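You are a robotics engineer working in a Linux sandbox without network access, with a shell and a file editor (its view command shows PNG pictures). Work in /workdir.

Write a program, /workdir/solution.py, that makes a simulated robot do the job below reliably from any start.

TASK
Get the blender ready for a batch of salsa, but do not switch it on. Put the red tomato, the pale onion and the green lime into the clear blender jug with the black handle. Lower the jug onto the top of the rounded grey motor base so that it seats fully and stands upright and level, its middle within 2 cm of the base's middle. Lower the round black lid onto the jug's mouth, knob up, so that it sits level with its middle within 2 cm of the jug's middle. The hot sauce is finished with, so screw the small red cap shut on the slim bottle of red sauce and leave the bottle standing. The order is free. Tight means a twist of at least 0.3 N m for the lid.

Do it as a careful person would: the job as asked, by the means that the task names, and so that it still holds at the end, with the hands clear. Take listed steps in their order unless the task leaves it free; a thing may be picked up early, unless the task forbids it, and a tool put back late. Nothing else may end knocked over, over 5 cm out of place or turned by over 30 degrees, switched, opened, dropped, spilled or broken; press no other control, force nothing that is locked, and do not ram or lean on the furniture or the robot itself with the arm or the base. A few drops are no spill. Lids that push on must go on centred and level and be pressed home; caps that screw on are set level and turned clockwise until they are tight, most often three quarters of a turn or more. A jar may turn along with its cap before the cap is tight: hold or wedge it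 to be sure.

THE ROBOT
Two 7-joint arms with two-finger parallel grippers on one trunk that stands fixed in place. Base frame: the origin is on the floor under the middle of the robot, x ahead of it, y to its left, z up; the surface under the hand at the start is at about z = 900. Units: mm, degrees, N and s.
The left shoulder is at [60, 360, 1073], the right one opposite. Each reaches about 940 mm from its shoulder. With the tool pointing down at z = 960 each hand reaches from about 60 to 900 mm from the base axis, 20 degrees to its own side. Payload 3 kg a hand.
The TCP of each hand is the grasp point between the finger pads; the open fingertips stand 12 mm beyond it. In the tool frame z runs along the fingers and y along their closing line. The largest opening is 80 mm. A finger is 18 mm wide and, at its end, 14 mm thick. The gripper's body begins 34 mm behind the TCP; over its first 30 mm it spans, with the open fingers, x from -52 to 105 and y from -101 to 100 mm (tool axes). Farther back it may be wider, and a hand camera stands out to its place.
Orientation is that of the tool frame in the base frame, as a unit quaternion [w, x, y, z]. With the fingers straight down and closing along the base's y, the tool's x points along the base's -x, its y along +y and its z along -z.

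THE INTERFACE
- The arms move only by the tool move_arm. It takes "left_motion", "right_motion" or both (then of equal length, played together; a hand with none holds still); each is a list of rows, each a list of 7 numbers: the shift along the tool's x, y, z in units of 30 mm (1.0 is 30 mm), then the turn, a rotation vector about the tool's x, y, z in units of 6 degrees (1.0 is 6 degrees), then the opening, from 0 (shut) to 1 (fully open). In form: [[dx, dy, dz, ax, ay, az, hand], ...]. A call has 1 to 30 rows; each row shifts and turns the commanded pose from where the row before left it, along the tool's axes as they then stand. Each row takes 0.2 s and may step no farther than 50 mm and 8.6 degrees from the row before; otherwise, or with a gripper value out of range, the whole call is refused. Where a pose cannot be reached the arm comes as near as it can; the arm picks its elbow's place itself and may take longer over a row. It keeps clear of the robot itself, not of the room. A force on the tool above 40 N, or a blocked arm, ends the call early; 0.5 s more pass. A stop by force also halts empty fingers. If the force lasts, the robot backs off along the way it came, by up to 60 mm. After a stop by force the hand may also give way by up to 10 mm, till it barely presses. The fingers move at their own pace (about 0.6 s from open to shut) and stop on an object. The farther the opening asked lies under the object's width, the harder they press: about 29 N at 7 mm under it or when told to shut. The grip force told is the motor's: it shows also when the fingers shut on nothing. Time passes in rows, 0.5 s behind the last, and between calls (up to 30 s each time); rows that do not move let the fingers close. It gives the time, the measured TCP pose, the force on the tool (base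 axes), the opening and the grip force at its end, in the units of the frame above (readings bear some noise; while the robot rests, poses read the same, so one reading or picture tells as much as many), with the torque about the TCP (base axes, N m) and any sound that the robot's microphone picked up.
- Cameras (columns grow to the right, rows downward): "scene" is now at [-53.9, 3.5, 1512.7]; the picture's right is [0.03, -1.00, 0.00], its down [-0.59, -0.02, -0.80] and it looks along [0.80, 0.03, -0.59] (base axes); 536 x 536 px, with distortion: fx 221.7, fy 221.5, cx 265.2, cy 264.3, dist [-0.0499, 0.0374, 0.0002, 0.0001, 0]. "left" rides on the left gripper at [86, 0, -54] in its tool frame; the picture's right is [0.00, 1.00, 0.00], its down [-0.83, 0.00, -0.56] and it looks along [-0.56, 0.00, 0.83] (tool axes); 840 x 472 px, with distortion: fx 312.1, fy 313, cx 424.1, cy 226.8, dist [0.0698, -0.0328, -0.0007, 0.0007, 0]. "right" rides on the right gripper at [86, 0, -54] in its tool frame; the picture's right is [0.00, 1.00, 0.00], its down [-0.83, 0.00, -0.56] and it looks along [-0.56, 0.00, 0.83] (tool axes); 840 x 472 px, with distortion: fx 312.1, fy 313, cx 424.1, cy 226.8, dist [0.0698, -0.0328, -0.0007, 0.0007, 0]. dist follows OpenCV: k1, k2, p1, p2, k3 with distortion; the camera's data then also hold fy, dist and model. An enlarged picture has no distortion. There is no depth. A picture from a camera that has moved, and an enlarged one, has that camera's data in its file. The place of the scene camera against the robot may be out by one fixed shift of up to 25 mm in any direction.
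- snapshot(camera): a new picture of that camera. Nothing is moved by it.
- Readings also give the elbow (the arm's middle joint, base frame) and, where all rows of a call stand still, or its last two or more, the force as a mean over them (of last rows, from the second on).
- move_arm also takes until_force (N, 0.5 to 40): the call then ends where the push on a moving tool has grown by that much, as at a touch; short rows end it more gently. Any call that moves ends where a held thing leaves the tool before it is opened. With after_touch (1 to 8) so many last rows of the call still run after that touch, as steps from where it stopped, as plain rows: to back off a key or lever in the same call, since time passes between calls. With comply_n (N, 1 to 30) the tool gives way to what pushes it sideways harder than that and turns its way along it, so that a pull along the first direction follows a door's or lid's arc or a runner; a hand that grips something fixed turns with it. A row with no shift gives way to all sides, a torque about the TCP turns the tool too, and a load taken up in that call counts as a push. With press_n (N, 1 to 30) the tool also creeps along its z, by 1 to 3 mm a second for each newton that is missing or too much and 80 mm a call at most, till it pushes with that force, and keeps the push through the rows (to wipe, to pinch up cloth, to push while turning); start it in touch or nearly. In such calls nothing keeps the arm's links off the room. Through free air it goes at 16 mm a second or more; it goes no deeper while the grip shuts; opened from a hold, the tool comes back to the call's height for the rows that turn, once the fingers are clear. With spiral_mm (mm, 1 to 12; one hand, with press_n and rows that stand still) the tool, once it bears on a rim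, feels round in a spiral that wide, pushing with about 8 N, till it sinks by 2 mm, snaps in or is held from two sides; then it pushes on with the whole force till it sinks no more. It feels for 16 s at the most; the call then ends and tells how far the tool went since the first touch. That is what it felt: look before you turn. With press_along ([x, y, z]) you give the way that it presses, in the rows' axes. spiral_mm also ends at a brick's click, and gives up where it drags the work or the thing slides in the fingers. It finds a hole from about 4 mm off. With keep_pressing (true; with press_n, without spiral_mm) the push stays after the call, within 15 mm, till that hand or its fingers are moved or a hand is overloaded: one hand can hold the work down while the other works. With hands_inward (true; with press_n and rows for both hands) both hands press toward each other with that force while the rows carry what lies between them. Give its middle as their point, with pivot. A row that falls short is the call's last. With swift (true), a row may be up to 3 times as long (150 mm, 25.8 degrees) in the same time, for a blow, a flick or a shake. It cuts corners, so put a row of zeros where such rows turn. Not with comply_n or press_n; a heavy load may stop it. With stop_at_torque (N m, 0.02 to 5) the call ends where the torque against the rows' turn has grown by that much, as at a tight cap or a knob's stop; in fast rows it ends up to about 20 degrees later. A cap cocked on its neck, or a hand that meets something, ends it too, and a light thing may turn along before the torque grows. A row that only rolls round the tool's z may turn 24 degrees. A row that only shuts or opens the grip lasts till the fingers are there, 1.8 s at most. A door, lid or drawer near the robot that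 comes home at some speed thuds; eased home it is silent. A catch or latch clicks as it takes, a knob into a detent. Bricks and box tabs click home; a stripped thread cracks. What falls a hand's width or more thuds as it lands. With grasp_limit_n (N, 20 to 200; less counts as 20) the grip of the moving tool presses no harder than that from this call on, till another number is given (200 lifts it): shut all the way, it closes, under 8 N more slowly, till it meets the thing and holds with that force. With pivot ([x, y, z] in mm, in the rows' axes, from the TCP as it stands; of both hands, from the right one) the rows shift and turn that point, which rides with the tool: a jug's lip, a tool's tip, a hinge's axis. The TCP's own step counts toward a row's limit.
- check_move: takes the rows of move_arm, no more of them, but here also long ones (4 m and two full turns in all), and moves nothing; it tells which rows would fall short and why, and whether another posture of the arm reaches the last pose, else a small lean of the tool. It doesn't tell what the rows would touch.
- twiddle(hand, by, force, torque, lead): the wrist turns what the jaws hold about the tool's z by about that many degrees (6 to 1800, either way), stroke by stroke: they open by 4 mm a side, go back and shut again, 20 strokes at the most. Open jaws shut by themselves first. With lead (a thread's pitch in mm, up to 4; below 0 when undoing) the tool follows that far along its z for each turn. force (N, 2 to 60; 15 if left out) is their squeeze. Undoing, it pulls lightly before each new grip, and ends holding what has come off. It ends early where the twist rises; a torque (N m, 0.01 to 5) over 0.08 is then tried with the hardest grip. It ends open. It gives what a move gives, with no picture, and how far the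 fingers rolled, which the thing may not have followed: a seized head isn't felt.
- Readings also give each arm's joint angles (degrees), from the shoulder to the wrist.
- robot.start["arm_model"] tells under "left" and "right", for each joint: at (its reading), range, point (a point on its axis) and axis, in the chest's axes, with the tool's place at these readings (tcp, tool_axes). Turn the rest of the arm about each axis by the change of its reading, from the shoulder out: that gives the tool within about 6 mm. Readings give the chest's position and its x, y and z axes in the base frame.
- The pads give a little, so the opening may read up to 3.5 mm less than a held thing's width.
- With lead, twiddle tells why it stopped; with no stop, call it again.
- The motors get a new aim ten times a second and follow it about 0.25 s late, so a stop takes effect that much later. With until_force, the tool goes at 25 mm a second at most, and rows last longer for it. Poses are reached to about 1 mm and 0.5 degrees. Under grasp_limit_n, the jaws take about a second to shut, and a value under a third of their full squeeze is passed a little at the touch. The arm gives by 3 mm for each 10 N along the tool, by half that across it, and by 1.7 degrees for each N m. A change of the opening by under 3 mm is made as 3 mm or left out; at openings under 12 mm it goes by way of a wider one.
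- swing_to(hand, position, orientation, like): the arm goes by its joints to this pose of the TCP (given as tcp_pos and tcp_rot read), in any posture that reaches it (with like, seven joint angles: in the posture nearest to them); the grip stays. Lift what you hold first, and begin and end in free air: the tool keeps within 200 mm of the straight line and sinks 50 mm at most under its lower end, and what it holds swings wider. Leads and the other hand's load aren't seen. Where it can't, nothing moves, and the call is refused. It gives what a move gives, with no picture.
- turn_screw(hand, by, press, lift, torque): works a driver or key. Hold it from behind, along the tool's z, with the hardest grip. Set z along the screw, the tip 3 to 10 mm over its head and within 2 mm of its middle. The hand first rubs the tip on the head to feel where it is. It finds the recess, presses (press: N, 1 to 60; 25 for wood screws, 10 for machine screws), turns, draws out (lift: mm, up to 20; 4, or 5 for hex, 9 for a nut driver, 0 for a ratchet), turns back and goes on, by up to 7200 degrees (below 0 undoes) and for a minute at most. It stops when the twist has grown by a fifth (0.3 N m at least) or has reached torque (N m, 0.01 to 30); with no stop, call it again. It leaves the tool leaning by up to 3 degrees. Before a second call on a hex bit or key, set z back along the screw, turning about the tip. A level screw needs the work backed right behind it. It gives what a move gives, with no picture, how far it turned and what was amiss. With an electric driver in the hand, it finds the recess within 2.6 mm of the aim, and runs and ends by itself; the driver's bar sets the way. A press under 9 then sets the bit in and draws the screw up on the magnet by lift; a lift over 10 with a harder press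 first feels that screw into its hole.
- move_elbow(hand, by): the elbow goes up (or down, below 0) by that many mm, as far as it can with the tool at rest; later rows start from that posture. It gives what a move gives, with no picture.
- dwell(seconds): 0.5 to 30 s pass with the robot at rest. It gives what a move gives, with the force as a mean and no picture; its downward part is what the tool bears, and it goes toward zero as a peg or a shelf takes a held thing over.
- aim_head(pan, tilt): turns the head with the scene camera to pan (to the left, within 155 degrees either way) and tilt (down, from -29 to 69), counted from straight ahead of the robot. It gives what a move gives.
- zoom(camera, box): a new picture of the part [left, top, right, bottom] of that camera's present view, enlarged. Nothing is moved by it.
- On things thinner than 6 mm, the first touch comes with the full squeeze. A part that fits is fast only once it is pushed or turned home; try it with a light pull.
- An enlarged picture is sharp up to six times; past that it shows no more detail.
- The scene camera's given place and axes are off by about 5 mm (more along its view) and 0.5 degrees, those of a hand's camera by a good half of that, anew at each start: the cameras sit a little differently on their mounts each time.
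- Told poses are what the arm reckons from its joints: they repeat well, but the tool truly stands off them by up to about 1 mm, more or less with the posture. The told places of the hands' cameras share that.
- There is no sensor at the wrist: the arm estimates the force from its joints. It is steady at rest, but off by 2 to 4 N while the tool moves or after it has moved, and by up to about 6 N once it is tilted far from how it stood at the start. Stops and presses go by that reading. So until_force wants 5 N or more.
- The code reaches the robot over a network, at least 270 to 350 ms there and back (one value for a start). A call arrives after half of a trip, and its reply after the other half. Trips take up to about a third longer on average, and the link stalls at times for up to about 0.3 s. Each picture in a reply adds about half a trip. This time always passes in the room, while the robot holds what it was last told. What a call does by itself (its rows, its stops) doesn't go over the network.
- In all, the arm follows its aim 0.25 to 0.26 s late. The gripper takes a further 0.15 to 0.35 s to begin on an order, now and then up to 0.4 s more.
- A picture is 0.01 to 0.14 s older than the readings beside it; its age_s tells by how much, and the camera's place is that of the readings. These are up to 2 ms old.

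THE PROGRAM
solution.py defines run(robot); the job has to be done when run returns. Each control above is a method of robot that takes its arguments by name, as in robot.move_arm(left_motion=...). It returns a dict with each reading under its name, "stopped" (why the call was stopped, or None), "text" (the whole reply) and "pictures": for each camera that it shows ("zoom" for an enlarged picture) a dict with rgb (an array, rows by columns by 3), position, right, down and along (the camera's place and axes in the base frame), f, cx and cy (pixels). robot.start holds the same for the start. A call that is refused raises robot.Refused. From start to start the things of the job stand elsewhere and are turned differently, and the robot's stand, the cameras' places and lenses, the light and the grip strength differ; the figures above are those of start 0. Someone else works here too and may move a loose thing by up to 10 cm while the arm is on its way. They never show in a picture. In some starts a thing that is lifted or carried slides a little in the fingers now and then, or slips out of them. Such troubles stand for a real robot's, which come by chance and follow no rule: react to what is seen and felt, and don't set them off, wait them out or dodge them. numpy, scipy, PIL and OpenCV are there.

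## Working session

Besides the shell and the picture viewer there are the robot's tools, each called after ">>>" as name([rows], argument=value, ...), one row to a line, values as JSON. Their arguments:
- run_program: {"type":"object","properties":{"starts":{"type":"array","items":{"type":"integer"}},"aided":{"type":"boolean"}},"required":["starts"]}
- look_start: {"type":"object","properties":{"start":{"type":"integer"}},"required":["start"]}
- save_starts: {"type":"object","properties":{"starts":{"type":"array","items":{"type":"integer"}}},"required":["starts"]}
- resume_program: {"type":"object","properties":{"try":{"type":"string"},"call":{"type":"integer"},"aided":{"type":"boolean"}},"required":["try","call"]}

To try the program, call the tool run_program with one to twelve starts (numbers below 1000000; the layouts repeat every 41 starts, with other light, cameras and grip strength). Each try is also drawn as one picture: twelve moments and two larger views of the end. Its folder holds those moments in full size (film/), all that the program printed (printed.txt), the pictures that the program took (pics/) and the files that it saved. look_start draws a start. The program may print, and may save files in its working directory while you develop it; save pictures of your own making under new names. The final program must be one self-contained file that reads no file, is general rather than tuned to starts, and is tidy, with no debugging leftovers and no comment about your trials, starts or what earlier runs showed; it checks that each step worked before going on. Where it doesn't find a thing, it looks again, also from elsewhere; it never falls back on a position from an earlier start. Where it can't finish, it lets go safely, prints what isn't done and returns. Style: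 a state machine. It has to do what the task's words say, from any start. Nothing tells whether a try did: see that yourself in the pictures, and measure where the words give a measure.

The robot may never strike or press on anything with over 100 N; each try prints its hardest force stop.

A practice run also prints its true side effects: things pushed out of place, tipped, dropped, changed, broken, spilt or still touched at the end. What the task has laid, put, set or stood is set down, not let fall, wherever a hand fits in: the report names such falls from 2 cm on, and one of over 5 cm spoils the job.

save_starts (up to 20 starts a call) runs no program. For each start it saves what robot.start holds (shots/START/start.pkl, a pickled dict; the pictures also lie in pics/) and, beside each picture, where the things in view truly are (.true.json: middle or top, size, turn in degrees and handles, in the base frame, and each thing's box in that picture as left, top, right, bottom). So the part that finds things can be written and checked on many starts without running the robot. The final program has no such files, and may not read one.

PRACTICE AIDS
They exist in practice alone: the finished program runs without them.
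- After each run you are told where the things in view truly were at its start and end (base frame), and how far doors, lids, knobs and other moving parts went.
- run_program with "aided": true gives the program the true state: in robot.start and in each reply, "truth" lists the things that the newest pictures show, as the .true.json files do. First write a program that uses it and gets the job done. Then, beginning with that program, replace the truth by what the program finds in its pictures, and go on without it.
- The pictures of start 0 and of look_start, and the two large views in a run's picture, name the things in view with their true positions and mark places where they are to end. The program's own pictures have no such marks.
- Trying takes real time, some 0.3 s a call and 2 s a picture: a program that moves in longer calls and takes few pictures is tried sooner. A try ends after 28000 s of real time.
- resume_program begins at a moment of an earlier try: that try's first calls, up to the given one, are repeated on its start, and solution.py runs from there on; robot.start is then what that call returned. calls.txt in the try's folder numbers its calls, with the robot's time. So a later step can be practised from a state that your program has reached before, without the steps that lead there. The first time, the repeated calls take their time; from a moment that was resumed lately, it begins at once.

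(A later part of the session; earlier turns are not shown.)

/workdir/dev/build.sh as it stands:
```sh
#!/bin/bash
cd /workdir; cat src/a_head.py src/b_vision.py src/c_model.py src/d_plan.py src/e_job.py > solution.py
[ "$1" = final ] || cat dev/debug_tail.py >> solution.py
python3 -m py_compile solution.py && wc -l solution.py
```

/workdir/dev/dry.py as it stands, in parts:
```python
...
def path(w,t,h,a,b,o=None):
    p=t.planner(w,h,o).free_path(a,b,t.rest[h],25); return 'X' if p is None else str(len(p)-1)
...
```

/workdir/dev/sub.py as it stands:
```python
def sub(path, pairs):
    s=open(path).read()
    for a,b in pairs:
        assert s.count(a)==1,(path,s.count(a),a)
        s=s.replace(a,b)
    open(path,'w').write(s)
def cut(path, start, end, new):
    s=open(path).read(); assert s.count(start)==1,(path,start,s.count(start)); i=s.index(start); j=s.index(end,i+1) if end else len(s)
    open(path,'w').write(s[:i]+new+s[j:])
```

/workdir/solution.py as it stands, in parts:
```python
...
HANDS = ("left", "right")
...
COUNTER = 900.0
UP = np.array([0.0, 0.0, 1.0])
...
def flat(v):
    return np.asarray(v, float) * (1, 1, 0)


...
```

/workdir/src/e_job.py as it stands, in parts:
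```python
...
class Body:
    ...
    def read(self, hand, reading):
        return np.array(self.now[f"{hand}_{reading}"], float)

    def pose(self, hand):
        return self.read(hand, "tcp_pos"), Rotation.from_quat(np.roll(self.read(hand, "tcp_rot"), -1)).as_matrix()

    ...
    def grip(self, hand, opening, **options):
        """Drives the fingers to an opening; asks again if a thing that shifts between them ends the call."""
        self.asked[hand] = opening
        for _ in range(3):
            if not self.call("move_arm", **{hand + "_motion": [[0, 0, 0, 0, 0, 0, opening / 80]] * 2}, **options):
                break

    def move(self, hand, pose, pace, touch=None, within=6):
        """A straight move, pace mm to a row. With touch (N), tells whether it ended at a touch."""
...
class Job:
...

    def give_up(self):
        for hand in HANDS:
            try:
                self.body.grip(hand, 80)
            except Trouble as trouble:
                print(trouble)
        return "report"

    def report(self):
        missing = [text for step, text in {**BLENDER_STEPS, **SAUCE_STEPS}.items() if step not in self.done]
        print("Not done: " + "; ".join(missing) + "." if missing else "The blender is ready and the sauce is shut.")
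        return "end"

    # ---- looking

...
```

>>> run_program(starts=[43,54,70,49,50,1008,1009,1010,1011,1012,1013,1014], aided=true)

```text
start 43: the program ran to its end; ended at 468 s after 242 calls; force stops 0; side effects: none; picture: runs/049_start43/film.png
truly, at the start (base frame, mm): tomato middle [458.0, -250.0, 925.0], turned 164.0 degrees; blender jug middle [864.0, 96.0, 1003.0], turned -90.0 degrees; onion middle [455.0, 1.0, 939.0], turned -18.0 degrees; lime middle [464.0, -118.0, 923.0], turned -161.0 degrees; blender middle [643.0, -15.0, 975.0], turned -172.0 degrees; blender lid middle [690.0, 227.0, 919.0], turned 74.0 degrees; hot sauce bottle middle [656.0, -225.0, 991.0], turned 105.0 degrees; microwave time dial middle [483.0, 361.0, 1057.0], turned to 0.0 degrees (shut 0.0, open 330.0); blender drive middle [643.0, -15.0, 1046.0], turned to -2.2 degrees (shut 0.0, open 180.0); blender speed dial middle [630.0, 77.0, 985.0], turned to 0.0 degrees (shut 0.0, open 120.0)
truly, at the end (base frame, mm): tomato middle [616.0, -2.0, 1159.0], turned -108.0 degrees; blender jug middle [620.0, -26.0, 1153.0], turned -156.0 degrees; onion middle [657.0, -1.0, 1119.0], turned 52.0 degrees; lime middle [630.0, -50.0, 1134.0], turned -7.0 degrees; blender middle [643.0, -15.0, 975.0], turned -172.0 degrees; blender lid middle [645.0, -17.0, 1262.0], turned 49.0 degrees; hot sauce bottle middle [657.0, -223.0, 991.0], turned 102.0 degrees; microwave time dial middle [483.0, 361.0, 1057.0], turned to 0.0 degrees (shut 0.0, open 330.0)
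truly, parts that move: microwave time dial turns from 0 (shut) to 330 (open) degrees: 0 at the start, 0 to 0 on the way, 0 at the end; blender drive turns from 0 (shut) to 180 (open) degrees: -2.2 at the start, -2.2 to -2.2 on the way, -2.2 at the end; blender speed dial turns from 0 (shut) to 120 (open) degrees: 0 at the start, 0 to 0 on the way, 0 at the end; microwave start button slides from 0 (shut) to 2 (open) mm: -0 at the start, -0 to -0 on the way, -0 at the end; microwave stop button slides from 0 (shut) to 2 (open) mm: -0 at the start, -0 to -0 on the way, -0 at the end; right steel cupboard sliding door slides from 0 (shut) to 440 (open) mm: 0 at the start, 0 to 0 on the way, 0 at the end; microwave turntable turns from 0 (shut) to 90 (open) degrees: 0 at the start, 0 to 0 on the way, 0 at the end; microwave door turns from 0 (shut) to 100 (open) degrees: 0 at the start, 0 to 0 on the way, 0 at the end
The blender is ready and the sauce is shut.

start 54: the program ran to its end; ended at 500 s after 248 calls; force stops 0; side effects: none; picture: runs/049_start54/film.png
truly, at the start (base frame, mm): tomato middle [536.0, -237.0, 925.0], turned -177.0 degrees; blender jug middle [912.0, 37.0, 1003.0], turned -90.0 degrees; onion middle [511.0, -12.0, 939.0], turned 64.0 degrees; lime middle [471.0, -126.0, 923.0], turned 30.0 degrees; blender middle [701.0, -59.0, 975.0], turned 128.0 degrees; blender lid middle [568.0, 226.0, 919.0], turned 64.0 degrees; hot sauce bottle middle [635.0, -234.0, 991.0], turned 66.0 degrees; microwave time dial middle [483.0, 362.0, 1057.0], turned to 0.0 degrees (shut 0.0, open 330.0); blender drive middle [701.0, -59.0, 1046.0], turned to 0.5 degrees (shut 0.0, open 180.0); microwave start button middle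 [492.0, 340.0, 949.0], slid to -0.0 (shut 0.0, open 2.0); microwave stop button middle [492.0, 384.0, 949.0], slid to -0.0 (shut 0.0, open 2.0); blender speed dial middle [774.0, -2.0, 985.0], turned to 0.0 degrees (shut 0.0, open 120.0)
truly, at the end (base frame, mm): tomato middle [704.0, -62.0, 1173.0], turned -5.0 degrees; blender jug middle [688.0, -77.0, 1153.0], turned -135.0 degrees; onion middle [696.0, -79.0, 1119.0], turned 136.0 degrees; lime middle [721.0, -26.0, 1132.0], turned 149.0 degrees; blender middle [701.0, -59.0, 975.0], turned 128.0 degrees; blender lid middle [706.0, -61.0, 1262.0], turned 8.0 degrees; hot sauce bottle middle [633.0, -232.0, 991.0], turned 64.0 degrees; microwave time dial middle [483.0, 362.0, 1057.0], turned to 0.0 degrees (shut 0.0, open 330.0)
truly, parts that move: microwave time dial turns from 0 (shut) to 330 (open) degrees: 0 at the start, 0 to 0 on the way, 0 at the end; blender drive turns from 0 (shut) to 180 (open) degrees: 0.5 at the start, 0.5 to 0.5 on the way, 0.5 at the end; microwave start button slides from 0 (shut) to 2 (open) mm: -0 at the start, -0 to -0 on the way, -0 at the end; microwave stop button slides from 0 (shut) to 2 (open) mm: -0 at the start, -0 to -0 on the way, -0 at the end; blender speed dial turns from 0 (shut) to 120 (open) degrees: 0 at the start, 0 to 0 on the way, 0 at the end; microwave door turns from 0 (shut) to 100 (open) degrees: 0 at the start, 0 to 0 on the way, 0 at the end; right steel cupboard sliding door slides from 0 (shut) to 440 (open) mm: 0 at the start, 0 to 0 on the way, 0 at the end; microwave turntable turns from 0 (shut) to 90 (open) degrees: 0 at the start, 0 to 0 on the way, 0 at the end
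The blender is ready and the sauce is shut.

start 70: the program ran to its end; ended at 466 s after 221 calls; force stops 0; side effects: none; picture: runs/049_start70/film.png
truly, at the start (base frame, mm): tomato middle [476.0, -223.0, 925.0], turned -8.0 degrees; blender jug middle [694.0, 176.0, 1003.0], turned -90.0 degrees; onion middle [416.0, 32.0, 939.0], turned 112.0 degrees; lime middle [448.0, -111.0, 923.0], turned -27.0 degrees; blender middle [620.0, -90.0, 975.0], turned -90.0 degrees; blender lid middle [434.0, 218.0, 919.0], turned -74.0 degrees; hot sauce bottle middle [617.0, -275.0, 991.0], turned 12.0 degrees; microwave time dial middle [433.0, 361.0, 1057.0], turned to 0.0 degrees (shut 0.0, open 330.0); microwave start button middle [442.0, 339.0, 949.0], slid to -0.0 (shut 0.0, open 2.0); microwave stop button middle [442.0, 383.0, 949.0], slid to -0.0 (shut 0.0, open 2.0); blender drive middle [620.0, -90.0, 1046.0], turned to -0.0 degrees (shut 0.0, open 180.0)
truly, at the end (base frame, mm): tomato middle [621.0, -91.0, 1171.0], turned -142.0 degrees; blender jug middle [598.0, -103.0, 1153.0], turned -162.0 degrees; onion middle [604.0, -105.0, 1119.0], turned -87.0 degrees; lime middle [657.0, -82.0, 1129.0], turned 133.0 degrees; blender middle [620.0, -90.0, 975.0], turned -90.0 degrees; blender lid middle [621.0, -95.0, 1262.0], turned -90.0 degrees; hot sauce bottle middle [617.0, -276.0, 991.0], turned 11.0 degrees; microwave time dial middle [433.0, 361.0, 1057.0], turned to 0.0 degrees (shut 0.0, open 330.0); lid middle [617.0, -276.0, 1078.0], turned 1.0 degrees
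truly, parts that move: microwave time dial turns from 0 (shut) to 330 (open) degrees: 0 at the start, 0 to 0 on the way, 0 at the end; microwave start button slides from 0 (shut) to 2 (open) mm: -0 at the start, -0 to -0 on the way, -0 at the end; microwave stop button slides from 0 (shut) to 2 (open) mm: -0 at the start, -0 to -0 on the way, -0 at the end; blender drive turns from 0 (shut) to 180 (open) degrees: -0 at the start, -0 to -0 on the way, -0 at the end; blender speed dial turns from 0 (shut) to 120 (open) degrees: 0 at the start, 0 to 0 on the way, 0 at the end; right wall cupboard door turns from 0 (shut) to 108 (open) degrees: 0 at the start, 0 to 0 on the way, 0 at the end; microwave door turns from 0 (shut) to 100 (open) degrees: 0 at the start, 0 to 0 on the way, 0 at the end; right steel cupboard sliding door slides from 0 (shut) to 440 (open) mm: 0 at the start, 0 to 0 on the way, 0 at the end
The blender is ready and the sauce is shut.

start 49: the program ran to its end; ended at 485 s after 239 calls; force stops 0; side effects: none; picture: runs/049_start49/film.png
truly, at the start (base frame, mm): tomato middle [536.0, -189.0, 925.0], turned 171.0 degrees; blender jug middle [830.0, 194.0, 1003.0], turned -90.0 degrees; onion middle [551.0, -7.0, 939.0], turned -130.0 degrees; lime middle [627.0, -137.0, 923.0], turned -42.0 degrees; blender middle [821.0, -92.0, 975.0], turned -108.0 degrees; blender lid middle [554.0, 186.0, 919.0], turned 14.0 degrees; hot sauce bottle middle [711.0, -257.0, 991.0], turned 142.0 degrees; microwave time dial middle [533.0, 362.0, 1057.0], turned to 0.0 degrees (shut 0.0, open 330.0)
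truly, at the end (base frame, mm): tomato middle [789.0, -82.0, 1164.0], turned -91.0 degrees; blender jug middle [795.0, -102.0, 1153.0], turned -156.0 degrees; onion middle [817.0, -113.0, 1119.0], turned -6.0 degrees; lime middle [832.0, -58.0, 1136.0], turned 167.0 degrees; blender middle [821.0, -92.0, 975.0], turned -108.0 degrees; blender lid middle [817.0, -92.0, 1262.0], turned 8.0 degrees; hot sauce bottle middle [710.0, -258.0, 991.0], turned 136.0 degrees; microwave time dial middle [533.0, 362.0, 1057.0], turned to 0.0 degrees (shut 0.0, open 330.0)
truly, parts that move: microwave time dial turns from 0 (shut) to 330 (open) degrees: 0 at the start, 0 to 0 on the way, 0 at the end; microwave start button slides from 0 (shut) to 2 (open) mm: -0 at the start, -0 to -0 on the way, -0 at the end; microwave stop button slides from 0 (shut) to 2 (open) mm: -0 at the start, -0 to -0 on the way, -0 at the end; microwave door turns from 0 (shut) to 100 (open) degrees: 0 at the start, 0 to 0 on the way, 0 at the end; blender speed dial turns from 0 (shut) to 120 (open) degrees: 0 at the start, 0 to 0 on the way, 0 at the end; blender drive turns from 0 (shut) to 180 (open) degrees: -0 at the start, -0 to -0 on the way, -0 at the end; microwave turntable turns from 0 (shut) to 90 (open) degrees: 0 at the start, 0 to 0 on the way, 0 at the end; right steel cupboard sliding door slides from 0 (shut) to 440 (open) mm: 0 at the start, 0 to 0 on the way, 0 at the end
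The blender is ready and the sauce is shut.

start 50: the program ran to its end; ended at 539 s after 257 calls; force stops 0; side effects: none; picture: runs/049_start50/film.png
truly, at the start (base frame, mm): tomato middle [520.0, -314.0, 925.0], turned 90.0 degrees; blender jug middle [681.0, 138.0, 1003.0], turned -90.0 degrees; onion middle [429.0, -55.0, 939.0], turned -81.0 degrees; lime middle [446.0, -176.0, 923.0], turned -168.0 degrees; blender middle [615.0, -158.0, 975.0], turned -74.0 degrees; blender lid middle [525.0, 137.0, 919.0], turned 1.0 degrees; hot sauce bottle middle [597.0, -316.0, 991.0], turned 61.0 degrees; microwave time dial middle [433.0, 311.0, 1057.0], turned to 0.0 degrees (shut 0.0, open 330.0); blender drive middle [615.0, -158.0, 1046.0], turned to -0.0 degrees (shut 0.0, open 180.0); blender speed dial middle [526.0, -184.0, 985.0], turned to 0.0 degrees (shut 0.0, open 120.0); microwave start button middle [442.0, 289.0, 949.0], slid to -0.0 (shut 0.0, open 2.0)
truly, at the end (base frame, mm): tomato middle [608.0, -188.0, 1162.0], turned -92.0 degrees; blender jug middle [589.0, -157.0, 1153.0], turned 174.0 degrees; onion middle [631.0, -167.0, 1119.0], turned 124.0 degrees; lime middle [581.0, -143.0, 1133.0], turned -50.0 degrees; blender middle [615.0, -158.0, 975.0], turned -74.0 degrees; blender lid middle [614.0, -159.0, 1262.0], turned -20.0 degrees; hot sauce bottle middle [607.0, -314.0, 991.0], turned 68.0 degrees; microwave time dial middle [433.0, 311.0, 1057.0], turned to 0.0 degrees (shut 0.0, open 330.0); lid middle [607.0, -314.0, 1078.0], turned 7.0 degrees; microwave door middle [458.0, 556.0, 1051.0], turned to 0.0 degrees (shut 0.0, open 100.0)
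truly, parts that move: microwave time dial turns from 0 (shut) to 330 (open) degrees: 0 at the start, 0 to 0 on the way, 0 at the end; blender drive turns from 0 (shut) to 180 (open) degrees: -0 at the start, -0 to -0 on the way, 0 at the end; blender speed dial turns from 0 (shut) to 120 (open) degrees: 0 at the start, 0 to 0 on the way, 0 at the end; microwave start button slides from 0 (shut) to 2 (open) mm: -0 at the start, -0 to -0 on the way, -0 at the end; microwave door turns from 0 (shut) to 100 (open) degrees: 0 at the start, 0 to 0 on the way, 0 at the end; microwave stop button slides from 0 (shut) to 2 (open) mm: -0 at the start, -0 to -0 on the way, -0 at the end; microwave turntable turns from 0 (shut) to 90 (open) degrees: 0 at the start, 0 to 0 on the way, 0 at the end; right steel cupboard sliding door slides from 0 (shut) to 440 (open) mm: 0 at the start, 0 to 0 on the way, 0 at the end
The blender is ready and the sauce is shut.

start 1008: the program ran to its end; ended at 437 s after 201 calls; force stops 0; side effects: none; picture: runs/049_start1008/film.png
truly, at the start (base frame, mm): tomato middle [325.0, -25.0, 925.0], turned 106.0 degrees; blender jug middle [724.0, 269.0, 1003.0], turned -90.0 degrees; onion middle [340.0, 180.0, 939.0], turned -90.0 degrees; lime middle [309.0, -122.0, 923.0], turned -134.0 degrees; blender middle [540.0, 72.0, 975.0], turned -77.0 degrees; blender lid middle [505.0, 268.0, 919.0], turned -177.0 degrees; hot sauce bottle middle [402.0, -126.0, 991.0], turned 53.0 degrees; microwave time dial middle [333.0, 511.0, 1057.0], turned to 0.0 degrees (shut 0.0, open 330.0); blender drive middle [540.0, 72.0, 1046.0], turned to -0.0 degrees (shut 0.0, open 180.0)
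truly, at the end (base frame, mm): tomato middle [538.0, 71.0, 1175.0], turned -46.0 degrees; blender jug middle [514.0, 73.0, 1153.0], turned 172.0 degrees; onion middle [518.0, 70.0, 1119.0], turned 144.0 degrees; lime middle [575.0, 61.0, 1132.0], turned 85.0 degrees; blender middle [540.0, 72.0, 975.0], turned -77.0 degrees; blender lid middle [539.0, 70.0, 1262.0], turned -179.0 degrees; hot sauce bottle middle [402.0, -123.0, 991.0], turned 50.0 degrees; microwave time dial middle [333.0, 511.0, 1057.0], turned to 0.0 degrees (shut 0.0, open 330.0); lid middle [402.0, -123.0, 1078.0], turned 9.0 degrees
truly, parts that move: microwave time dial turns from 0 (shut) to 330 (open) degrees: 0 at the start, 0 to 0 on the way, 0 at the end; blender drive turns from 0 (shut) to 180 (open) degrees: -0 at the start, -0 to -0 on the way, -0 at the end; blender speed dial turns from 0 (shut) to 120 (open) degrees: 0 at the start, 0 to 0 on the way, 0 at the end; microwave start button slides from 0 (shut) to 2 (open) mm: -0 at the start, -0 to -0 on the way, -0 at the end; microwave stop button slides from 0 (shut) to 2 (open) mm: -0 at the start, -0 to -0 on the way, -0 at the end; right steel cupboard sliding door slides from 0 (shut) to 440 (open) mm: 0 at the start, 0 to 0 on the way, 0 at the end
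The blender is ready and the sauce is shut.

start 1009: the program ran to its end; ended at 593 s after 286 calls; force stops 0; side effects: none; picture: runs/049_start1009/film.png
truly, at the start (base frame, mm): tomato middle [447.0, -269.0, 925.0], turned 110.0 degrees; blender jug middle [841.0, 83.0, 1003.0], turned -90.0 degrees; onion middle [414.0, 88.0, 939.0], turned -147.0 degrees; lime middle [475.0, -134.0, 923.0], turned 85.0 degrees; blender middle [620.0, -90.0, 975.0], turned -90.0 degrees; blender lid middle [604.0, 146.0, 919.0], turned 130.0 degrees; hot sauce bottle middle [597.0, -231.0, 991.0], turned 134.0 degrees; blender drive middle [620.0, -90.0, 1046.0], turned to -0.0 degrees (shut 0.0, open 180.0); blender speed dial middle [527.0, -90.0, 985.0], turned to 0.0 degrees (shut 0.0, open 120.0); microwave time dial middle [433.0, 361.0, 1057.0], turned to 0.0 degrees (shut 0.0, open 330.0)
truly, at the end (base frame, mm): tomato middle [621.0, -87.0, 1180.0], turned -39.0 degrees; blender jug middle [595.0, -92.0, 1153.0], turned 180.0 degrees; onion middle [616.0, -72.0, 1119.0], turned 65.0 degrees; lime middle [622.0, -130.0, 1139.0], turned 146.0 degrees; blender middle [620.0, -90.0, 975.0], turned -90.0 degrees; blender lid middle [618.0, -92.0, 1262.0], turned 94.0 degrees; hot sauce bottle middle [597.0, -242.0, 991.0], turned 132.0 degrees; microwave time dial middle [433.0, 361.0, 1057.0], turned to 0.0 degrees (shut 0.0, open 330.0); lid middle [597.0, -242.0, 1078.0], turned 39.0 degrees
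truly, parts that move: blender drive turns from 0 (shut) to 180 (open) degrees: -0 at the start, -0 to -0 on the way, -0 at the end; blender speed dial turns from 0 (shut) to 120 (open) degrees: 0 at the start, 0 to 0 on the way, 0 at the end; microwave time dial turns from 0 (shut) to 330 (open) degrees: 0 at the start, 0 to 0 on the way, 0 at the end; microwave start button slides from 0 (shut) to 2 (open) mm: -0 at the start, -0 to -0 on the way, -0 at the end; microwave stop button slides from 0 (shut) to 2 (open) mm: -0 at the start, -0 to -0 on the way, -0 at the end; right steel cupboard sliding door slides from 0 (shut) to 440 (open) mm: 0 at the start, 0 to 0 on the way, 0 at the end
carry: the cap is not in the hand
reach: the right arm took another posture
The blender is ready and the sauce is shut.

start 1010: the program ran to its end; ended at 418 s after 189 calls; force stops 0; side effects: none; picture: runs/049_start1010/film.png
truly, at the start (base frame, mm): tomato middle [478.0, -226.0, 925.0], turned 6.0 degrees; blender jug middle [753.0, 193.0, 1003.0], turned -90.0 degrees; onion middle [605.0, 28.0, 939.0], turned 170.0 degrees; lime middle [505.0, -66.0, 923.0], turned -64.0 degrees; blender middle [779.0, -40.0, 975.0], turned 23.0 degrees; blender lid middle [516.0, 216.0, 919.0], turned 102.0 degrees; hot sauce bottle middle [623.0, -214.0, 991.0], turned -180.0 degrees; microwave time dial middle [483.0, 361.0, 1057.0], turned to 0.0 degrees (shut 0.0, open 330.0)
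truly, at the end (base frame, mm): tomato middle [795.0, -60.0, 1161.0], turned 172.0 degrees; blender jug middle [753.0, -46.0, 1153.0], turned -160.0 degrees; onion middle [757.0, -44.0, 1119.0], turned -117.0 degrees; lime middle [809.0, -22.0, 1132.0], turned 139.0 degrees; blender middle [779.0, -40.0, 975.0], turned 23.0 degrees; blender lid middle [775.0, -38.0, 1262.0], turned 95.0 degrees; hot sauce bottle middle [624.0, -210.0, 991.0], turned 170.0 degrees; microwave time dial middle [483.0, 361.0, 1057.0], turned to 0.0 degrees (shut 0.0, open 330.0)
truly, parts that move: microwave time dial turns from 0 (shut) to 330 (open) degrees: 0 at the start, 0 to 0 on the way, 0 at the end; microwave start button slides from 0 (shut) to 2 (open) mm: -0 at the start, -0 to -0 on the way, -0 at the end; microwave stop button slides from 0 (shut) to 2 (open) mm: -0 at the start, -0 to -0 on the way, -0 at the end; microwave door turns from 0 (shut) to 100 (open) degrees: 0 at the start, 0 to 0 on the way, 0 at the end; blender drive turns from 0 (shut) to 180 (open) degrees: -0 at the start, -0 to -0 on the way, -0 at the end; blender speed dial turns from 0 (shut) to 120 (open) degrees: 0 at the start, 0 to 0 on the way, 0 at the end; microwave turntable turns from 0 (shut) to 90 (open) degrees: 0 at the start, 0 to 0 on the way, 0 at the end; right steel cupboard sliding door slides from 0 (shut) to 440 (open) mm: 0 at the start, 0 to 0 on the way, 0 at the end
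The blender is ready and the sauce is shut.

start 1011: the program ran to its end; ended at 607 s after 289 calls; force stops 0; side effects: none; picture: runs/049_start1011/film.png
truly, at the start (base frame, mm): tomato middle [508.0, -248.0, 925.0], turned 3.0 degrees; blender jug middle [727.0, 131.0, 1003.0], turned -90.0 degrees; onion middle [513.0, 38.0, 939.0], turned -137.0 degrees; lime middle [507.0, -127.0, 923.0], turned -178.0 degrees; blender middle [690.0, -114.0, 975.0], turned -83.0 degrees; blender lid middle [514.0, 223.0, 919.0], turned -25.0 degrees; hot sauce bottle middle [653.0, -264.0, 991.0], turned -75.0 degrees; microwave time dial middle [483.0, 361.0, 1057.0], turned to 0.0 degrees (shut 0.0, open 330.0); blender drive middle [690.0, -114.0, 1046.0], turned to -0.0 degrees (shut 0.0, open 180.0); blender speed dial middle [598.0, -126.0, 985.0], turned to 0.0 degrees (shut 0.0, open 120.0); microwave start button middle [492.0, 339.0, 949.0], slid to -0.0 (shut 0.0, open 2.0); microwave stop button middle [492.0, 383.0, 949.0], slid to -0.0 (shut 0.0, open 2.0)
truly, at the end (base frame, mm): tomato middle [688.0, -114.0, 1175.0], turned 170.0 degrees; blender jug middle [666.0, -118.0, 1153.0], turned 178.0 degrees; onion middle [670.0, -112.0, 1119.0], turned -94.0 degrees; lime middle [725.0, -126.0, 1137.0], turned -77.0 degrees; blender middle [690.0, -114.0, 975.0], turned -83.0 degrees; blender lid middle [689.0, -120.0, 1262.0], turned -40.0 degrees; hot sauce bottle middle [650.0, -265.0, 991.0], turned -55.0 degrees; microwave time dial middle [483.0, 361.0, 1057.0], turned to 0.0 degrees (shut 0.0, open 330.0)
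truly, parts that move: microwave time dial turns from 0 (shut) to 330 (open) degrees: 0 at the start, 0 to 0 on the way, 0 at the end; blender drive turns from 0 (shut) to 180 (open) degrees: -0 at the start, -0 to -0 on the way, 0 at the end; blender speed dial turns from 0 (shut) to 120 (open) degrees: 0 at the start, 0 to 0 on the way, 0 at the end; microwave start button slides from 0 (shut) to 2 (open) mm: -0 at the start, -0 to -0 on the way, -0 at the end; microwave stop button slides from 0 (shut) to 2 (open) mm: -0 at the start, -0 to -0 on the way, -0 at the end; right steel cupboard sliding door slides from 0 (shut) to 440 (open) mm: 0 at the start, 0 to 0 on the way, 0 at the end; microwave door turns from 0 (shut) to 100 (open) degrees: 0 at the start, 0 to 0 on the way, 0 at the end; microwave turntable turns from 0 (shut) to 90 (open) degrees: 0 at the start, 0 to 0 on the way, 0 at the end
release: the bottle is not where it was expected
The blender is ready and the sauce is shut.

start 1012: the program ran to its end; ended at 715 s after 392 calls; force stops 0; side effects: none; picture: runs/049_start1012/film.png
truly, at the start (base frame, mm): tomato middle [486.0, -316.0, 925.0], turned -179.0 degrees; blender jug middle [826.0, 39.0, 1003.0], turned -90.0 degrees; onion middle [412.0, 7.0, 939.0], turned -67.0 degrees; lime middle [467.0, -108.0, 923.0], turned 134.0 degrees; blender middle [620.0, -140.0, 975.0], turned -90.0 degrees; blender lid middle [588.0, 80.0, 919.0], turned -102.0 degrees; hot sauce bottle middle [634.0, -261.0, 991.0], turned 177.0 degrees; microwave time dial middle [433.0, 311.0, 1057.0], turned to 0.0 degrees (shut 0.0, open 330.0); blender drive middle [620.0, -140.0, 1046.0], turned to -0.0 degrees (shut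 0.0, open 180.0); microwave start button middle [442.0, 289.0, 949.0], slid to -0.0 (shut 0.0, open 2.0); microwave stop button middle [442.0, 333.0, 949.0], slid to -0.0 (shut 0.0, open 2.0); blender speed dial middle [527.0, -140.0, 985.0], turned to 0.0 degrees (shut 0.0, open 120.0)
truly, at the end (base frame, mm): tomato middle [620.0, -143.0, 1173.0], turned 30.0 degrees; blender jug middle [594.0, -143.0, 1153.0], turned -169.0 degrees; onion middle [632.0, -126.0, 1119.0], turned 140.0 degrees; lime middle [595.0, -168.0, 1129.0], turned -28.0 degrees; blender middle [620.0, -140.0, 975.0], turned -90.0 degrees; blender lid middle [617.0, -139.0, 1262.0], turned -86.0 degrees; hot sauce bottle middle [633.0, -261.0, 991.0], turned -179.0 degrees; microwave time dial middle [433.0, 311.0, 1057.0], turned to 0.0 degrees (shut 0.0, open 330.0); microwave door middle [458.0, 556.0, 1051.0], turned to 0.0 degrees (shut 0.0, open 100.0)
truly, parts that move: microwave time dial turns from 0 (shut) to 330 (open) degrees: 0 at the start, 0 to 0 on the way, 0 at the end; blender drive turns from 0 (shut) to 180 (open) degrees: -0 at the start, -0 to -0 on the way, 0 at the end; microwave start button slides from 0 (shut) to 2 (open) mm: -0 at the start, -0 to -0 on the way, -0 at the end; microwave stop button slides from 0 (shut) to 2 (open) mm: -0 at the start, -0 to -0 on the way, -0 at the end; blender speed dial turns from 0 (shut) to 120 (open) degrees: 0 at the start, 0 to 0 on the way, 0 at the end; microwave door turns from 0 (shut) to 100 (open) degrees: 0 at the start, 0 to 0 on the way, 0 at the end; right wall cupboard door turns from 0 (shut) to 108 (open) degrees: 0 at the start, 0 to 0 on the way, 0 at the end; right steel cupboard sliding door slides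 from 0 (shut) to 440 (open) mm: 0 at the start, 0 to 0 on the way, 0 at the end
seat: the cap did not find its seat
reach: the jug is not where it was expected
The blender is ready and the sauce is shut.

start 1013: the program ran to its end; ended at 465 s after 215 calls; force stops 0; side effects: none; picture: runs/049_start1013/film.png
truly, at the start (base frame, mm): tomato middle [476.0, -223.0, 925.0], turned -8.0 degrees; blender jug middle [694.0, 176.0, 1003.0], turned -90.0 degrees; onion middle [416.0, 32.0, 939.0], turned 112.0 degrees; lime middle [448.0, -111.0, 923.0], turned -27.0 degrees; blender middle [620.0, -90.0, 975.0], turned -90.0 degrees; blender lid middle [434.0, 218.0, 919.0], turned -74.0 degrees; hot sauce bottle middle [617.0, -275.0, 991.0], turned 12.0 degrees; microwave time dial middle [433.0, 361.0, 1057.0], turned to 0.0 degrees (shut 0.0, open 330.0); blender drive middle [620.0, -90.0, 1046.0], turned to -0.0 degrees (shut 0.0, open 180.0); blender speed dial middle [527.0, -90.0, 985.0], turned to 0.0 degrees (shut 0.0, open 120.0); microwave start button middle [442.0, 339.0, 949.0], slid to -0.0 (shut 0.0, open 2.0)
truly, at the end (base frame, mm): tomato middle [648.0, -98.0, 1163.0], turned 106.0 degrees; blender jug middle [601.0, -104.0, 1153.0], turned -147.0 degrees; onion middle [614.0, -110.0, 1119.0], turned -55.0 degrees; lime middle [629.0, -54.0, 1130.0], turned -174.0 degrees; blender middle [620.0, -90.0, 975.0], turned -90.0 degrees; blender lid middle [620.0, -91.0, 1262.0], turned -74.0 degrees; hot sauce bottle middle [618.0, -275.0, 991.0], turned 7.0 degrees; microwave time dial middle [433.0, 361.0, 1057.0], turned to 0.0 degrees (shut 0.0, open 330.0); lid middle [618.0, -275.0, 1078.0], turned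 22.0 degrees
truly, parts that move: microwave time dial turns from 0 (shut) to 330 (open) degrees: 0 at the start, 0 to 0 on the way, 0 at the end; blender drive turns from 0 (shut) to 180 (open) degrees: -0 at the start, -0 to -0 on the way, 0 at the end; blender speed dial turns from 0 (shut) to 120 (open) degrees: 0 at the start, 0 to 0 on the way, 0 at the end; microwave start button slides from 0 (shut) to 2 (open) mm: -0 at the start, -0 to -0 on the way, -0 at the end; microwave stop button slides from 0 (shut) to 2 (open) mm: -0 at the start, -0 to -0 on the way, -0 at the end; microwave turntable turns from 0 (shut) to 90 (open) degrees: 0 at the start, 0 to 0 on the way, 0 at the end; microwave door turns from 0 (shut) to 100 (open) degrees: 0 at the start, 0 to 0 on the way, 0 at the end; right steel cupboard sliding door slides from 0 (shut) to 440 (open) mm: 0 at the start, 0 to 0 on the way, 0 at the end
reach: the lid is not where it was expected
The blender is ready and the sauce is shut.

start 1014: the program ran to its end; ended at 423 s after 202 calls; force stops 0; side effects: none; picture: runs/049_start1014/film.png
truly, at the start (base frame, mm): tomato middle [495.0, -180.0, 925.0], turned 76.0 degrees; blender jug middle [655.0, 200.0, 1003.0], turned -90.0 degrees; onion middle [459.0, 81.0, 939.0], turned -174.0 degrees; lime middle [402.0, -113.0, 923.0], turned -94.0 degrees; blender middle [704.0, -27.0, 975.0], turned -138.0 degrees; blender lid middle [460.0, 230.0, 919.0], turned -90.0 degrees; hot sauce bottle middle [772.0, -219.0, 991.0], turned 8.0 degrees; blender drive middle [704.0, -27.0, 1046.0], turned to -0.0 degrees (shut 0.0, open 180.0); microwave time dial middle [433.0, 412.0, 1057.0], turned to 0.0 degrees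 (shut 0.0, open 330.0); lid middle [700.0, -200.0, 909.0], turned -90.0 degrees; blender speed dial middle [642.0, 42.0, 985.0], turned to 0.0 degrees (shut 0.0, open 120.0)
truly, at the end (base frame, mm): tomato middle [709.0, -21.0, 1175.0], turned -108.0 degrees; blender jug middle [680.0, -26.0, 1153.0], turned -180.0 degrees; onion middle [710.0, -6.0, 1120.0], turned 96.0 degrees; lime middle [701.0, -64.0, 1134.0], turned 155.0 degrees; blender middle [704.0, -27.0, 975.0], turned -138.0 degrees; blender lid middle [705.0, -27.0, 1262.0], turned -80.0 degrees; hot sauce bottle middle [777.0, -218.0, 991.0], turned 10.0 degrees; microwave time dial middle [433.0, 412.0, 1057.0], turned to 0.0 degrees (shut 0.0, open 330.0)
truly, parts that move: blender drive turns from 0 (shut) to 180 (open) degrees: -0 at the start, -0 to -0 on the way, 0 at the end; microwave time dial turns from 0 (shut) to 330 (open) degrees: 0 at the start, 0 to 0 on the way, 0 at the end; blender speed dial turns from 0 (shut) to 120 (open) degrees: 0 at the start, 0 to 0 on the way, 0 at the end; microwave start button slides from 0 (shut) to 2 (open) mm: -0 at the start, -0 to -0 on the way, -0 at the end; microwave stop button slides from 0 (shut) to 2 (open) mm: -0 at the start, -0 to -0 on the way, -0 at the end; right steel cupboard sliding door slides from 0 (shut) to 440 (open) mm: 0 at the start, 0 to 0 on the way, 0 at the end; microwave door turns from 0 (shut) to 100 (open) degrees: 0 at the start, 0 to 0 on the way, 0 at the end; right wall cupboard door turns from 0 (shut) to 108 (open) degrees: 0 at the start, 0 to 0 on the way, 0 at the end
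The blender is ready and the sauce is shut.
```

```bash
cd /workdir; cat dev/tr.sh dev/cp.sh; W=170 dev/tr.sh 049 4 | cut -c1-200; dev/cp.sh 049
```

```text
#!/bin/bash
# context of each trouble
for d in /workdir/runs/$1*; do grep -v "swing_to\|SURVEY\|CHOOSE\| REACH\| GRASP\|CONF" $d/log.txt | sed "s/{'fingers rolled.*}//; s/ q \[[^]]*\]//; s/stopped in row//; s/   */ /g" | grep -B${2:-3} -A${3:-0} TROUBLE | cut -c1-${W:-135} | sed "s/^/${d##*_start}| /"; done
#!/bin/bash
for d in /workdir/runs/$1_start*; do echo -n "${d##*_start}: "; sed 's/at \[[^]]*\]//; s/moved \[[^]]*\]//' $d/log.txt | awk '/PLAN .* cap ->/{p=1; printf "[lean %s]",$12; n=0} /PLAN/&&!/cap ->/{p=0} p&&/SEE slide/{match($0,/err \[[^]]*\]/); e=substr($0,RSTART+4,RLENGTH-4)} p&&/SEE neck/{match($0,/err \[[^]]*\]/); printf " held %s neck %s %s",e,$5,substr($0,RSTART+4,RLENGTH-4)} p&&/SEAT/{s=1} p&&s&&/move_arm/{n++} p&&/RELEASE|RECOVER/{if(s)printf " pokes %d ",(n+1)/3; s=0} END{print ""}'; done
1009| 172 363.0 move_arm right [ 700. -251.5 939.6] op 26.8 gf 18.1 F [-0.8 -1.2 -1.2] 
1009| 173 363.0 SEE slide cap 0.80 drop 1.0 belief err [-0. -1.5 -0.6] tilt 0
1009| 174 365.3 move_arm right [ 662.8 -258.2 1004.6] op 24.7 gf 0.1 F [ 1. -1.3 -1.3] 4 (right hand): the held thing left the tool; the commanded pose is now the measured one 
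1009| 175 366.5 move_arm right [ 662.9 -258.1 1005. ] op 24.7 gf 0.1 F [ 0.7 -1.4 -0.9] 
1009| 175 366.5 TROUBLE carry the cap is not in the hand
1009| --
1009| 214 432.4 SEE cap on 0.73 at [414.6 110. 900. ] moved [-2.8 1. 0. ] err [-0.4 0. 0. ] tilt 0
1009| 217 439.2 move_arm right [ 310.3 -329.9 1400.1] op 79.8 gf 0.0 F [0.7 0.4 0.3] 
1009| 219 439.2 FOUND lid[1 0 0] jug[0 0 0] base[ 0 -1 0] bottle[0 0 0] lost set()
1009| 219 439.2 PLAN jug bottle -> held right cost 18 lean None place [414.3 104.9 987. ] end None cpu 2
1009| 222 450.3 TROUBLE reach the right arm took another posture
1011| 256 556.7 RELEASE
1011| 257 558.4 move_arm right [ 650.7 -264.9 1061.4] op 55.6 gf 0.4 F [0.6 2. 0.6] 
1011| 258 560.5 move_arm right [ 656.4 -277. 1119.7] op 55.6 gf 0.1 F [2.1 0.5 0.2] 
1011| 259 560.5 SEE cap on 0.17 at [ 625. -285.4 900. ] moved [-25.9 -20. 0. ] err [ 9. -11.4 0. ] tilt 0
1011| 259 560.5 TROUBLE release the bottle is not where it was expected
1012| 154 256.8 move_arm right [ 415. -152.8 1105.4] op 27.1 gf 17.7 F [ 0.5 0.2 -1.7] 
1012| 155 257.8 move_arm right [ 413.4 -156.9 1104.7] op 27.1 gf 17.3 F [-0.4 1.3 0.3] 
1012| 156 259.8 move_arm right [ 413.6 -156.7 1100.5] op 27.1 gf 18.0 F [-0.2 0.6 1.2] 6 (right hand): the force on the tool changed by as much as was asked; the commanded pose
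1012| 157 260.8 move_arm right [ 412.3 -156.7 1104.6] op 27.1 gf 17.6 F [ 0.1 0. -0.9] 
1012| 157 260.8 TROUBLE seat the cap did not find its seat
1012| --
1012| 258 462.0 move_arm left [ 756.7 85.2 1169.3] op 39.8 gf 0.0 F [0. 0.8 0.1] 
1012| 259 462.0 SEE jug rim E 0.62 at [822.9 62.8 900. ] moved [-4.6 -3.3 0. ] err [-3.1 -1.2 0. ] tilt 0
1012| 260 465.9 move_arm left [ 765.5 98.3 1112.3] op 39.8 gf 0.1 F [-1.1 2.4 0.1] 
1012| 261 465.9 SEE jug rim E 0.13 at [815.8 78. 900. ] moved [-7.1 15.2 0. ] err [-33.2 68. 0. ] tilt 0
1012| 261 465.9 TROUBLE reach the jug is not where it was expected
1013| 178 396.5 move_arm right [ 418.2 208.2 1028.6] op 80.2 gf 0.1 F [0.9 0.4 1.1] 
1013| 179 396.5 SEE lid 0.74 at [435.3 218.2 900. ] moved [0.8 0.5 0. ] err [1.3 0.2 0. ] tilt 0
1013| 180 400.5 move_arm right [430.5 215.4 968.3] op 80.2 gf 0.0 F [-0.6 -0.5 1.5] 
1013| 181 400.5 SEE lid 0.21 at [437.3 201.9 900. ] moved [ 2.1 -16.3 0. ] err [-31.7 47.9 0. ] tilt 0
1013| 181 400.5 TROUBLE reach the lid is not where it was expected
1008: [lean 0.0] held [ 0.  -0.2  0.9] neck 0.51 [-1.3 -0.7  0. ] pokes 1 
1009: [lean -25.0][lean -25.0] held [ 1.4 -0.1  1.8] neck 0.54 [ 0.4 -1.   0. ] pokes 4 
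1010: [lean -25.0] held [-0.  -0.3  0.2] neck 0.59 [-0.7  0.3  0. ] pokes 1 
1011: [lean -25.0] held [ 0.8 -1.7 -0.7] neck 0.56 [-1.2 -0.5  0. ] pokes 3 
1012: [lean -12.0] held [ 0.3 -0.7 -0.1] neck 0.51 [ 1.6 -1.6  0. ] pokes 37 [lean -12.0] held [-0.  -1.6  1.6] neck 0.50 [ 0.9 -1.6  0. ] pokes 1 
1013: [lean -25.0] held [ 1.  -0.1 -0.6] neck 0.49 [-0.9 -1.   0. ] pokes 4 
1014: [lean -25.0] held [-1.1 -1.7 -0.2] neck 0.60 [-0.1 -1.1  0. ] pokes 2 
43: [lean -25.0] held [ 3.4 -2.8 -0.4] neck 0.50 [ 0.6 -1.1  0. ] pokes 16 
49: [lean -12.0] held [-0.3 -0.1  0.5] neck 0.58 [-1.4 -0.7  0. ] pokes 1 
50: [lean -25.0] held [ 0.  -1.6  2.8] neck 0.59 [0.8 0.2 0. ] pokes 2 
54: [lean -12.0] held [-0.3 -0.6  0.3] neck 0.54 [-1.1 -0.3  0. ] pokes 4 
70: [lean -25.0] held [ 3.3 -3.1  0.5] neck 0.47 [ 1.  -1.3  0. ] pokes 10 
```

```bash
cd /workdir; awk '/SEAT/{n++} n==1' runs/049_start1012/log.txt | grep -m60 "as much as\|SEE\|TROUBLE" | sed 's/ q \[.*//' | cut -c1-130 | head -42; grep -B12 -m1 " SEAT" runs/049_start1012/log.txt | sed 's/ q \[.*//' | cut -c1-150;  awk '/SEAT/{n++} n==2' runs/049_start1012/log.txt | head -8 | sed 's/ q \[.*//' | cut -c1-150
```

```text
 46  108.4   SEE neck 0.51 at [ 417.6 -156.6  900. ] moved [1.2 0.5 0. ] err [ 1.6 -1.6  0. ] tilt 0
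 48  113.0     move_arm right [ 418.1 -156.7 1100.5] op 27.1 gf 17.5 F [-0.5 -0.3  0.6]
 51  117.1     move_arm right [ 416.9 -157.6 1100.3] op 27.1 gf 17.0 F [ 0.  -1.4  0.3]
 54  121.1     move_arm right [ 418.4 -157.6 1100.2] op 27.1 gf 17.7 F [-1.6 -1.5  0.5]
 57  125.2     move_arm right [ 419.7 -156.7 1100.4] op 27.1 gf 17.2 F [-1.1 -0.7 -0.2]
 60  129.0     move_arm right [ 418.8 -155.5 1100.4] op 27.1 gf 17.1 F [-0.6 -0.3  0.4]
 63  133.1     move_arm right [ 416.8 -155.  1100.7] op 27.1 gf 17.7 F [-1.7  1.7 -0.5]
 66  137.0     move_arm right [ 416.2 -156.9 1100.3] op 27.1 gf 17.8 F [-0.8 -1.7  1.9]
 69  141.1     move_arm right [ 415.5 -157.7 1100.5] op 27.1 gf 17.1 F [-1.1 -1.1  0.6]
 72  145.3     move_arm right [ 418.2 -159.2 1100.3] op 27.1 gf 17.2 F [-1.  -0.1 -1. ]
 75  149.4     move_arm right [ 420.1 -157.8 1100.5] op 27.1 gf 17.6 F [-0.5 -1.5 -0.1]
 78  153.6     move_arm right [ 419.9 -155.2 1100.7] op 27.1 gf 17.3 F [-0.5 -1.   1.1]
 81  157.5     move_arm right [ 418.2 -154.1 1100.5] op 27.1 gf 17.1 F [-0.8  0.6  1.1]
 84  161.6     move_arm right [ 415.7 -155.1 1100.3] op 27.1 gf 17.9 F [-0.4  0.8  0.5]
 87  165.8     move_arm right [ 416.8 -159.2 1100.3] op 27.1 gf 17.7 F [-0.2 -0.4  1.5]
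 90  169.9     move_arm right [ 419.8 -158.4 1100.2] op 27.1 gf 17.3 F [0.2 0.1 0.3]
 93  173.7     move_arm right [ 421.2 -156.8 1100.3] op 27.1 gf 17.9 F [-1.2  0.4  1. ]
 96  177.7     move_arm right [ 419.6 -154.1 1100.4] op 27.1 gf 16.7 F [-1.1  0.9  0.5]
 99  181.7     move_arm right [ 416.2 -154.5 1100.6] op 27.1 gf 16.8 F [-1.1 -0.7  1.2]
102  185.6     move_arm right [ 414.6 -156.3 1100.3] op 27.1 gf 17.6 F [-1.1 -0.1  1. ]
105  189.7     move_arm right [ 414.3 -158.3 1100.3] op 27.1 gf 17.2 F [-0.6  0.4  0.5]
108  193.8     move_arm right [ 415.3 -158.9 1100.4] op 27.1 gf 17.5 F [ 0.9 -0.7  0.5]
111  198.1     move_arm right [ 417.  -159.9 1100.3] op 27.1 gf 17.8 F [ 1.3 -0.4  0.5]
114  202.3     move_arm right [ 419.1 -159.7 1100.3] op 27.1 gf 16.9 F [-1.2 -0.1  0.5]
117  206.4     move_arm right [ 421.2 -159.5 1100.2] op 27.1 gf 17.5 F [-1.  -0.5  0.4]
120  210.7     move_arm right [ 422.  -157.8 1100.2] op 27.1 gf 17.4 F [ 0.1  1.1 -0.9]
123  214.7     move_arm right [ 421.9 -155.8 1100.6] op 27.1 gf 17.8 F [-1.1  0.3  1.2]
126  218.8     move_arm right [ 421.2 -154.2 1100.6] op 27.1 gf 17.2 F [-1.4 -0.9  2.1]
129  222.8     move_arm right [ 418.8 -153.3 1100.6] op 27.1 gf 17.2 F [-1.2 -0.7  1. ]
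132  226.9     move_arm right [ 417.3 -152.6 1100.6] op 27.1 gf 17.1 F [ 0.9 -0.4 -0.3]
135  231.0     move_arm right [ 414.8 -154.  1100.7] op 27.1 gf 17.6 F [0.3 0.1 1.7]
138  235.1     move_arm right [ 414.3 -155.  1100.4] op 27.1 gf 17.8 F [-0.9  1.2  0.5]
141  239.1     move_arm right [ 415.4 -160.1 1100.2] op 27.1 gf 17.6 F [ 0.  -0.1  0.1]
144  243.2     move_arm right [ 420.2 -160.1 1100.7] op 27.1 gf 17.2 F [-0.5  0.7  1. ]
147  247.3     move_arm right [ 422.4 -156.3 1100.5] op 27.1 gf 17.4 F [-0.3 -0.5  1. ]
150  251.4     move_arm right [ 420.  -152.8 1100.3] op 27.1 gf 17.8 F [-1.1  0.   0.4]
153  255.7     move_arm right [ 415.2 -152.5 1100.3] op 27.1 gf 17.1 F [-0.6  0.3  0.4]
156  259.8     move_arm right [ 413.6 -156.7 1100.5] op 27.1 gf 18.0 F [-0.2  0.6  1.2]
157  260.8 TROUBLE seat the cap did not find its seat
161  270.5     move_arm right [ 701.7 -300.5  917.4] op 27.1 gf 18.1 F [-2.2 -1.4  1.7]
172  290.2   SEE cap top 0.76 at [ 701.6 -300.1  900. ] moved [1.8 0.5 0. ] err [ 0.6 -0.1  0. ] tilt 0
172  290.2   SEE cap lying 0.53 at [ 702.9 -304.3  900. ] moved [ 3.1 -3.6  0. ] err [ 1.9 -4.3  0. ] tilt 0
 38   96.5   SEE cap lying 0.33 at [ 704.8 -305.3  900. ] moved [ 4.1 -4.9  0. ] err [ 4.8 -5.3  0. ] tilt 0
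 38   96.5   SEE cap lying 0.34 at [ 704.  -304.3  900. ] moved [-0.8  1.   0. ] err [ 4.  -4.3  0. ] tilt 0
 38   96.5   SEE lie [-0. -0. -1.] -> [-0. -0. -1.]
 38   96.5 GRASP
 39   99.8     move_arm right [ 700.4 -300.8  917.6] op 27.1 gf 17.2 F [-0.8 -1.7  0.5]
 39   99.8 CARRY
 40  101.2     move_arm right [ 701.1 -300.3  938.3] op 27.1 gf 17.4 F [-0.2  0.1 -2.2]
 41  101.2   SEE slide cap 0.76 drop 1.5 belief err [ 0.  -1.3  0.2] tilt 0
 42  104.7     move_arm right [ 589.9 -310.9 1123.7] op 27.1 gf 17.6 F [-0.4 -0.5 -1.2]
 43  104.7   SEE slide cap 0.67 drop 1.5 belief err [-0.1 -0.8  0.6] tilt 0
 44  108.4     move_arm right [ 416.3 -156.7 1124. ] op 27.1 gf 17.2 F [ 0.6 -0.7 -1. ]
 45  108.4   SEE slide cap 0.75 drop 2.0 belief err [ 0.3 -0.7 -0.1] tilt 0
 45  108.4 SEAT
183  308.5 SEAT
184  308.5   SEE neck 0.50 at [ 416.9 -156.6  900. ] moved [-0.7  0.   0. ] err [ 0.9 -1.6  0. ] tilt 0
185  310.9     move_arm right [ 417.4 -156.3 1104.9] op 26.9 gf 17.2 F [-0.8 -1.1  1.5]
186  314.6     move_arm right [ 417.5 -156.  1090. ] op 26.9 gf 17.4 F [-1.  -0.6  0.7]
186  314.6 RELEASE
187  316.4     move_arm right [ 417.6 -156.  1090. ] op 51.8 gf 0.1 F [-0.9 -0.7  0.4]
188  318.4     move_arm right [ 421.6 -168.2 1149. ] op 51.8 gf 0.0 F [-0.5 -1.1 -2.2]
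189  318.4   SEE cap on 0.73 at [ 417.2 -154.2  900. ] moved [0.3 2.3 0. ] err [ 0.2 -0.2  0. ] tilt 0
```

```bash
cd /workdir; grep -B4 -A14 "another posture" runs/049_start1009/log.txt | sed 's/op \[*[0-9.]*\]* gf [0-9.]* F \[[^]]*\]//' | cut -c1-190; grep -l "another posture" runs/0[34]*/log.txt; cat runs/04[789]*/log.txt | grep -o "dq [0-9]*" | awk '{n[int($2/5)*5]++} END{for(k in n) print k,n[k]}' | sort -n
```

```text
219  439.2 REACH
220  445.9     swing_to right [ 550.6 -337.8 1127.7]  q [-31  -2  35 110  -5  88 -29] dq 0   
221  447.9     swing_to right [ 625.5 -336.3  969.4]  q [-67  32  69 117  -7  56 -37] dq 2   
222  450.3     swing_to right [ 653.2 -498.5 1230.9]  q [-110   54  105  124   24   25  -69] dq 37   
222  450.3 TROUBLE reach the right arm took another posture
222  450.3 RECOVER
222  450.3 SURVEY
223  452.5     swing_to right [ 634.1 -328.5 1032.5]  q [-70  22  70 117  17  57 -54] dq 1   
224  454.7     swing_to right [ 542.  -300.3 1165. ]  q [-30  -8  34 110   7  88 -38] dq 2   
225  456.9     swing_to right [ 309.7 -330.  1400.3]  q [  6 -38   1 102  -1 120 -22] dq 0   
227  456.9   FOUND lid[1 0 0] jug[0 0 0] base[ 0 -1  0] bottle[0 0 0] lost set()
227  456.9   CONF lid 0.12 lid 0.55 jug 0.39 jug 0.56 bottle 0.49 bottle 0.61
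227  456.9 CHOOSE
227  456.9 PLAN jug bottle -> held right cost 18 lean None place [414.3 104.9 987. ] end None cpu 1
227  456.9 REACH
228  462.0     swing_to right [ 463.4 -281.8 1173.3]  q [ 43 -36 -29 135  -9  70 -25] dq 2   
229  464.2     swing_to right [ 350.9 -124.6  939.6]  q [ 84 -34 -62 168 -17  20 -28] dq 2   
230  466.4     swing_to right [ 404.4   27.5 1031.6]  q [125 -48 -85 156  -3 -11 -56] dq 8   
231  467.9     move_arm right [ 404.5   27.4 1031.6]  q [125 -48 -85 156  -3 -11 -56]    
runs/049_start1009/log.txt
0 1676
5 79
10 4
35 1
```

```bash
cd /workdir; python3 - <<'E'
import sys; sys.path.insert(0,'dev')
from sub import sub
sub('src/e_job.py',[
('''    def give_up(self):
        for hand in HANDS:
            try:
                self.body.grip(hand, 80)
            except Trouble as trouble:
                print(trouble)
        return "report"
''','''    def give_up(self):
        """Lowers what is still held till it touches down, then opens the hands and draws them clear."""
        body = self.body
        if self.in_hand is not None:
            place, axes = body.pose(self.plan.hand)
            with contextlib.suppress(Trouble):
                body.move(self.plan.hand, (flat(place) + COUNTER * UP, axes), 10, touch=8)
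        for hand in HANDS:
            with contextlib.suppress(Trouble):
                body.grip(hand, 80)
                place, axes = body.pose(hand)
                body.move(hand, (place - 60 * axes[:, 2], axes), 10, touch=12)
        return "report"
'''),
])
E
dev/build.sh final; python3 -m pyflakes solution.py 2>&1 | head; awk 'length>130' solution.py | wc -l; grep -n -i "truth\|open(\|start [0-9]\|trial\|debug" solution.py
python3 - <<'E'
import ast,re
src=open('/workdir/solution.py').read()
t=ast.parse(src)
names=[n.name for n in ast.walk(t) if isinstance(n,(ast.FunctionDef,ast.ClassDef))]
for n in t.body:
    if isinstance(n,ast.Assign):
        for x in ast.walk(n.targets[0]):
            if isinstance(x,ast.Name): names.append(x.id)
print([n for n in names if len(re.findall(r'\b'+n+r'\b',src))<2])
E
cp solution.py dev/final_v1.py
```

```text
1660 solution.py
python3.13: No module named pyflakes
0
[]
```

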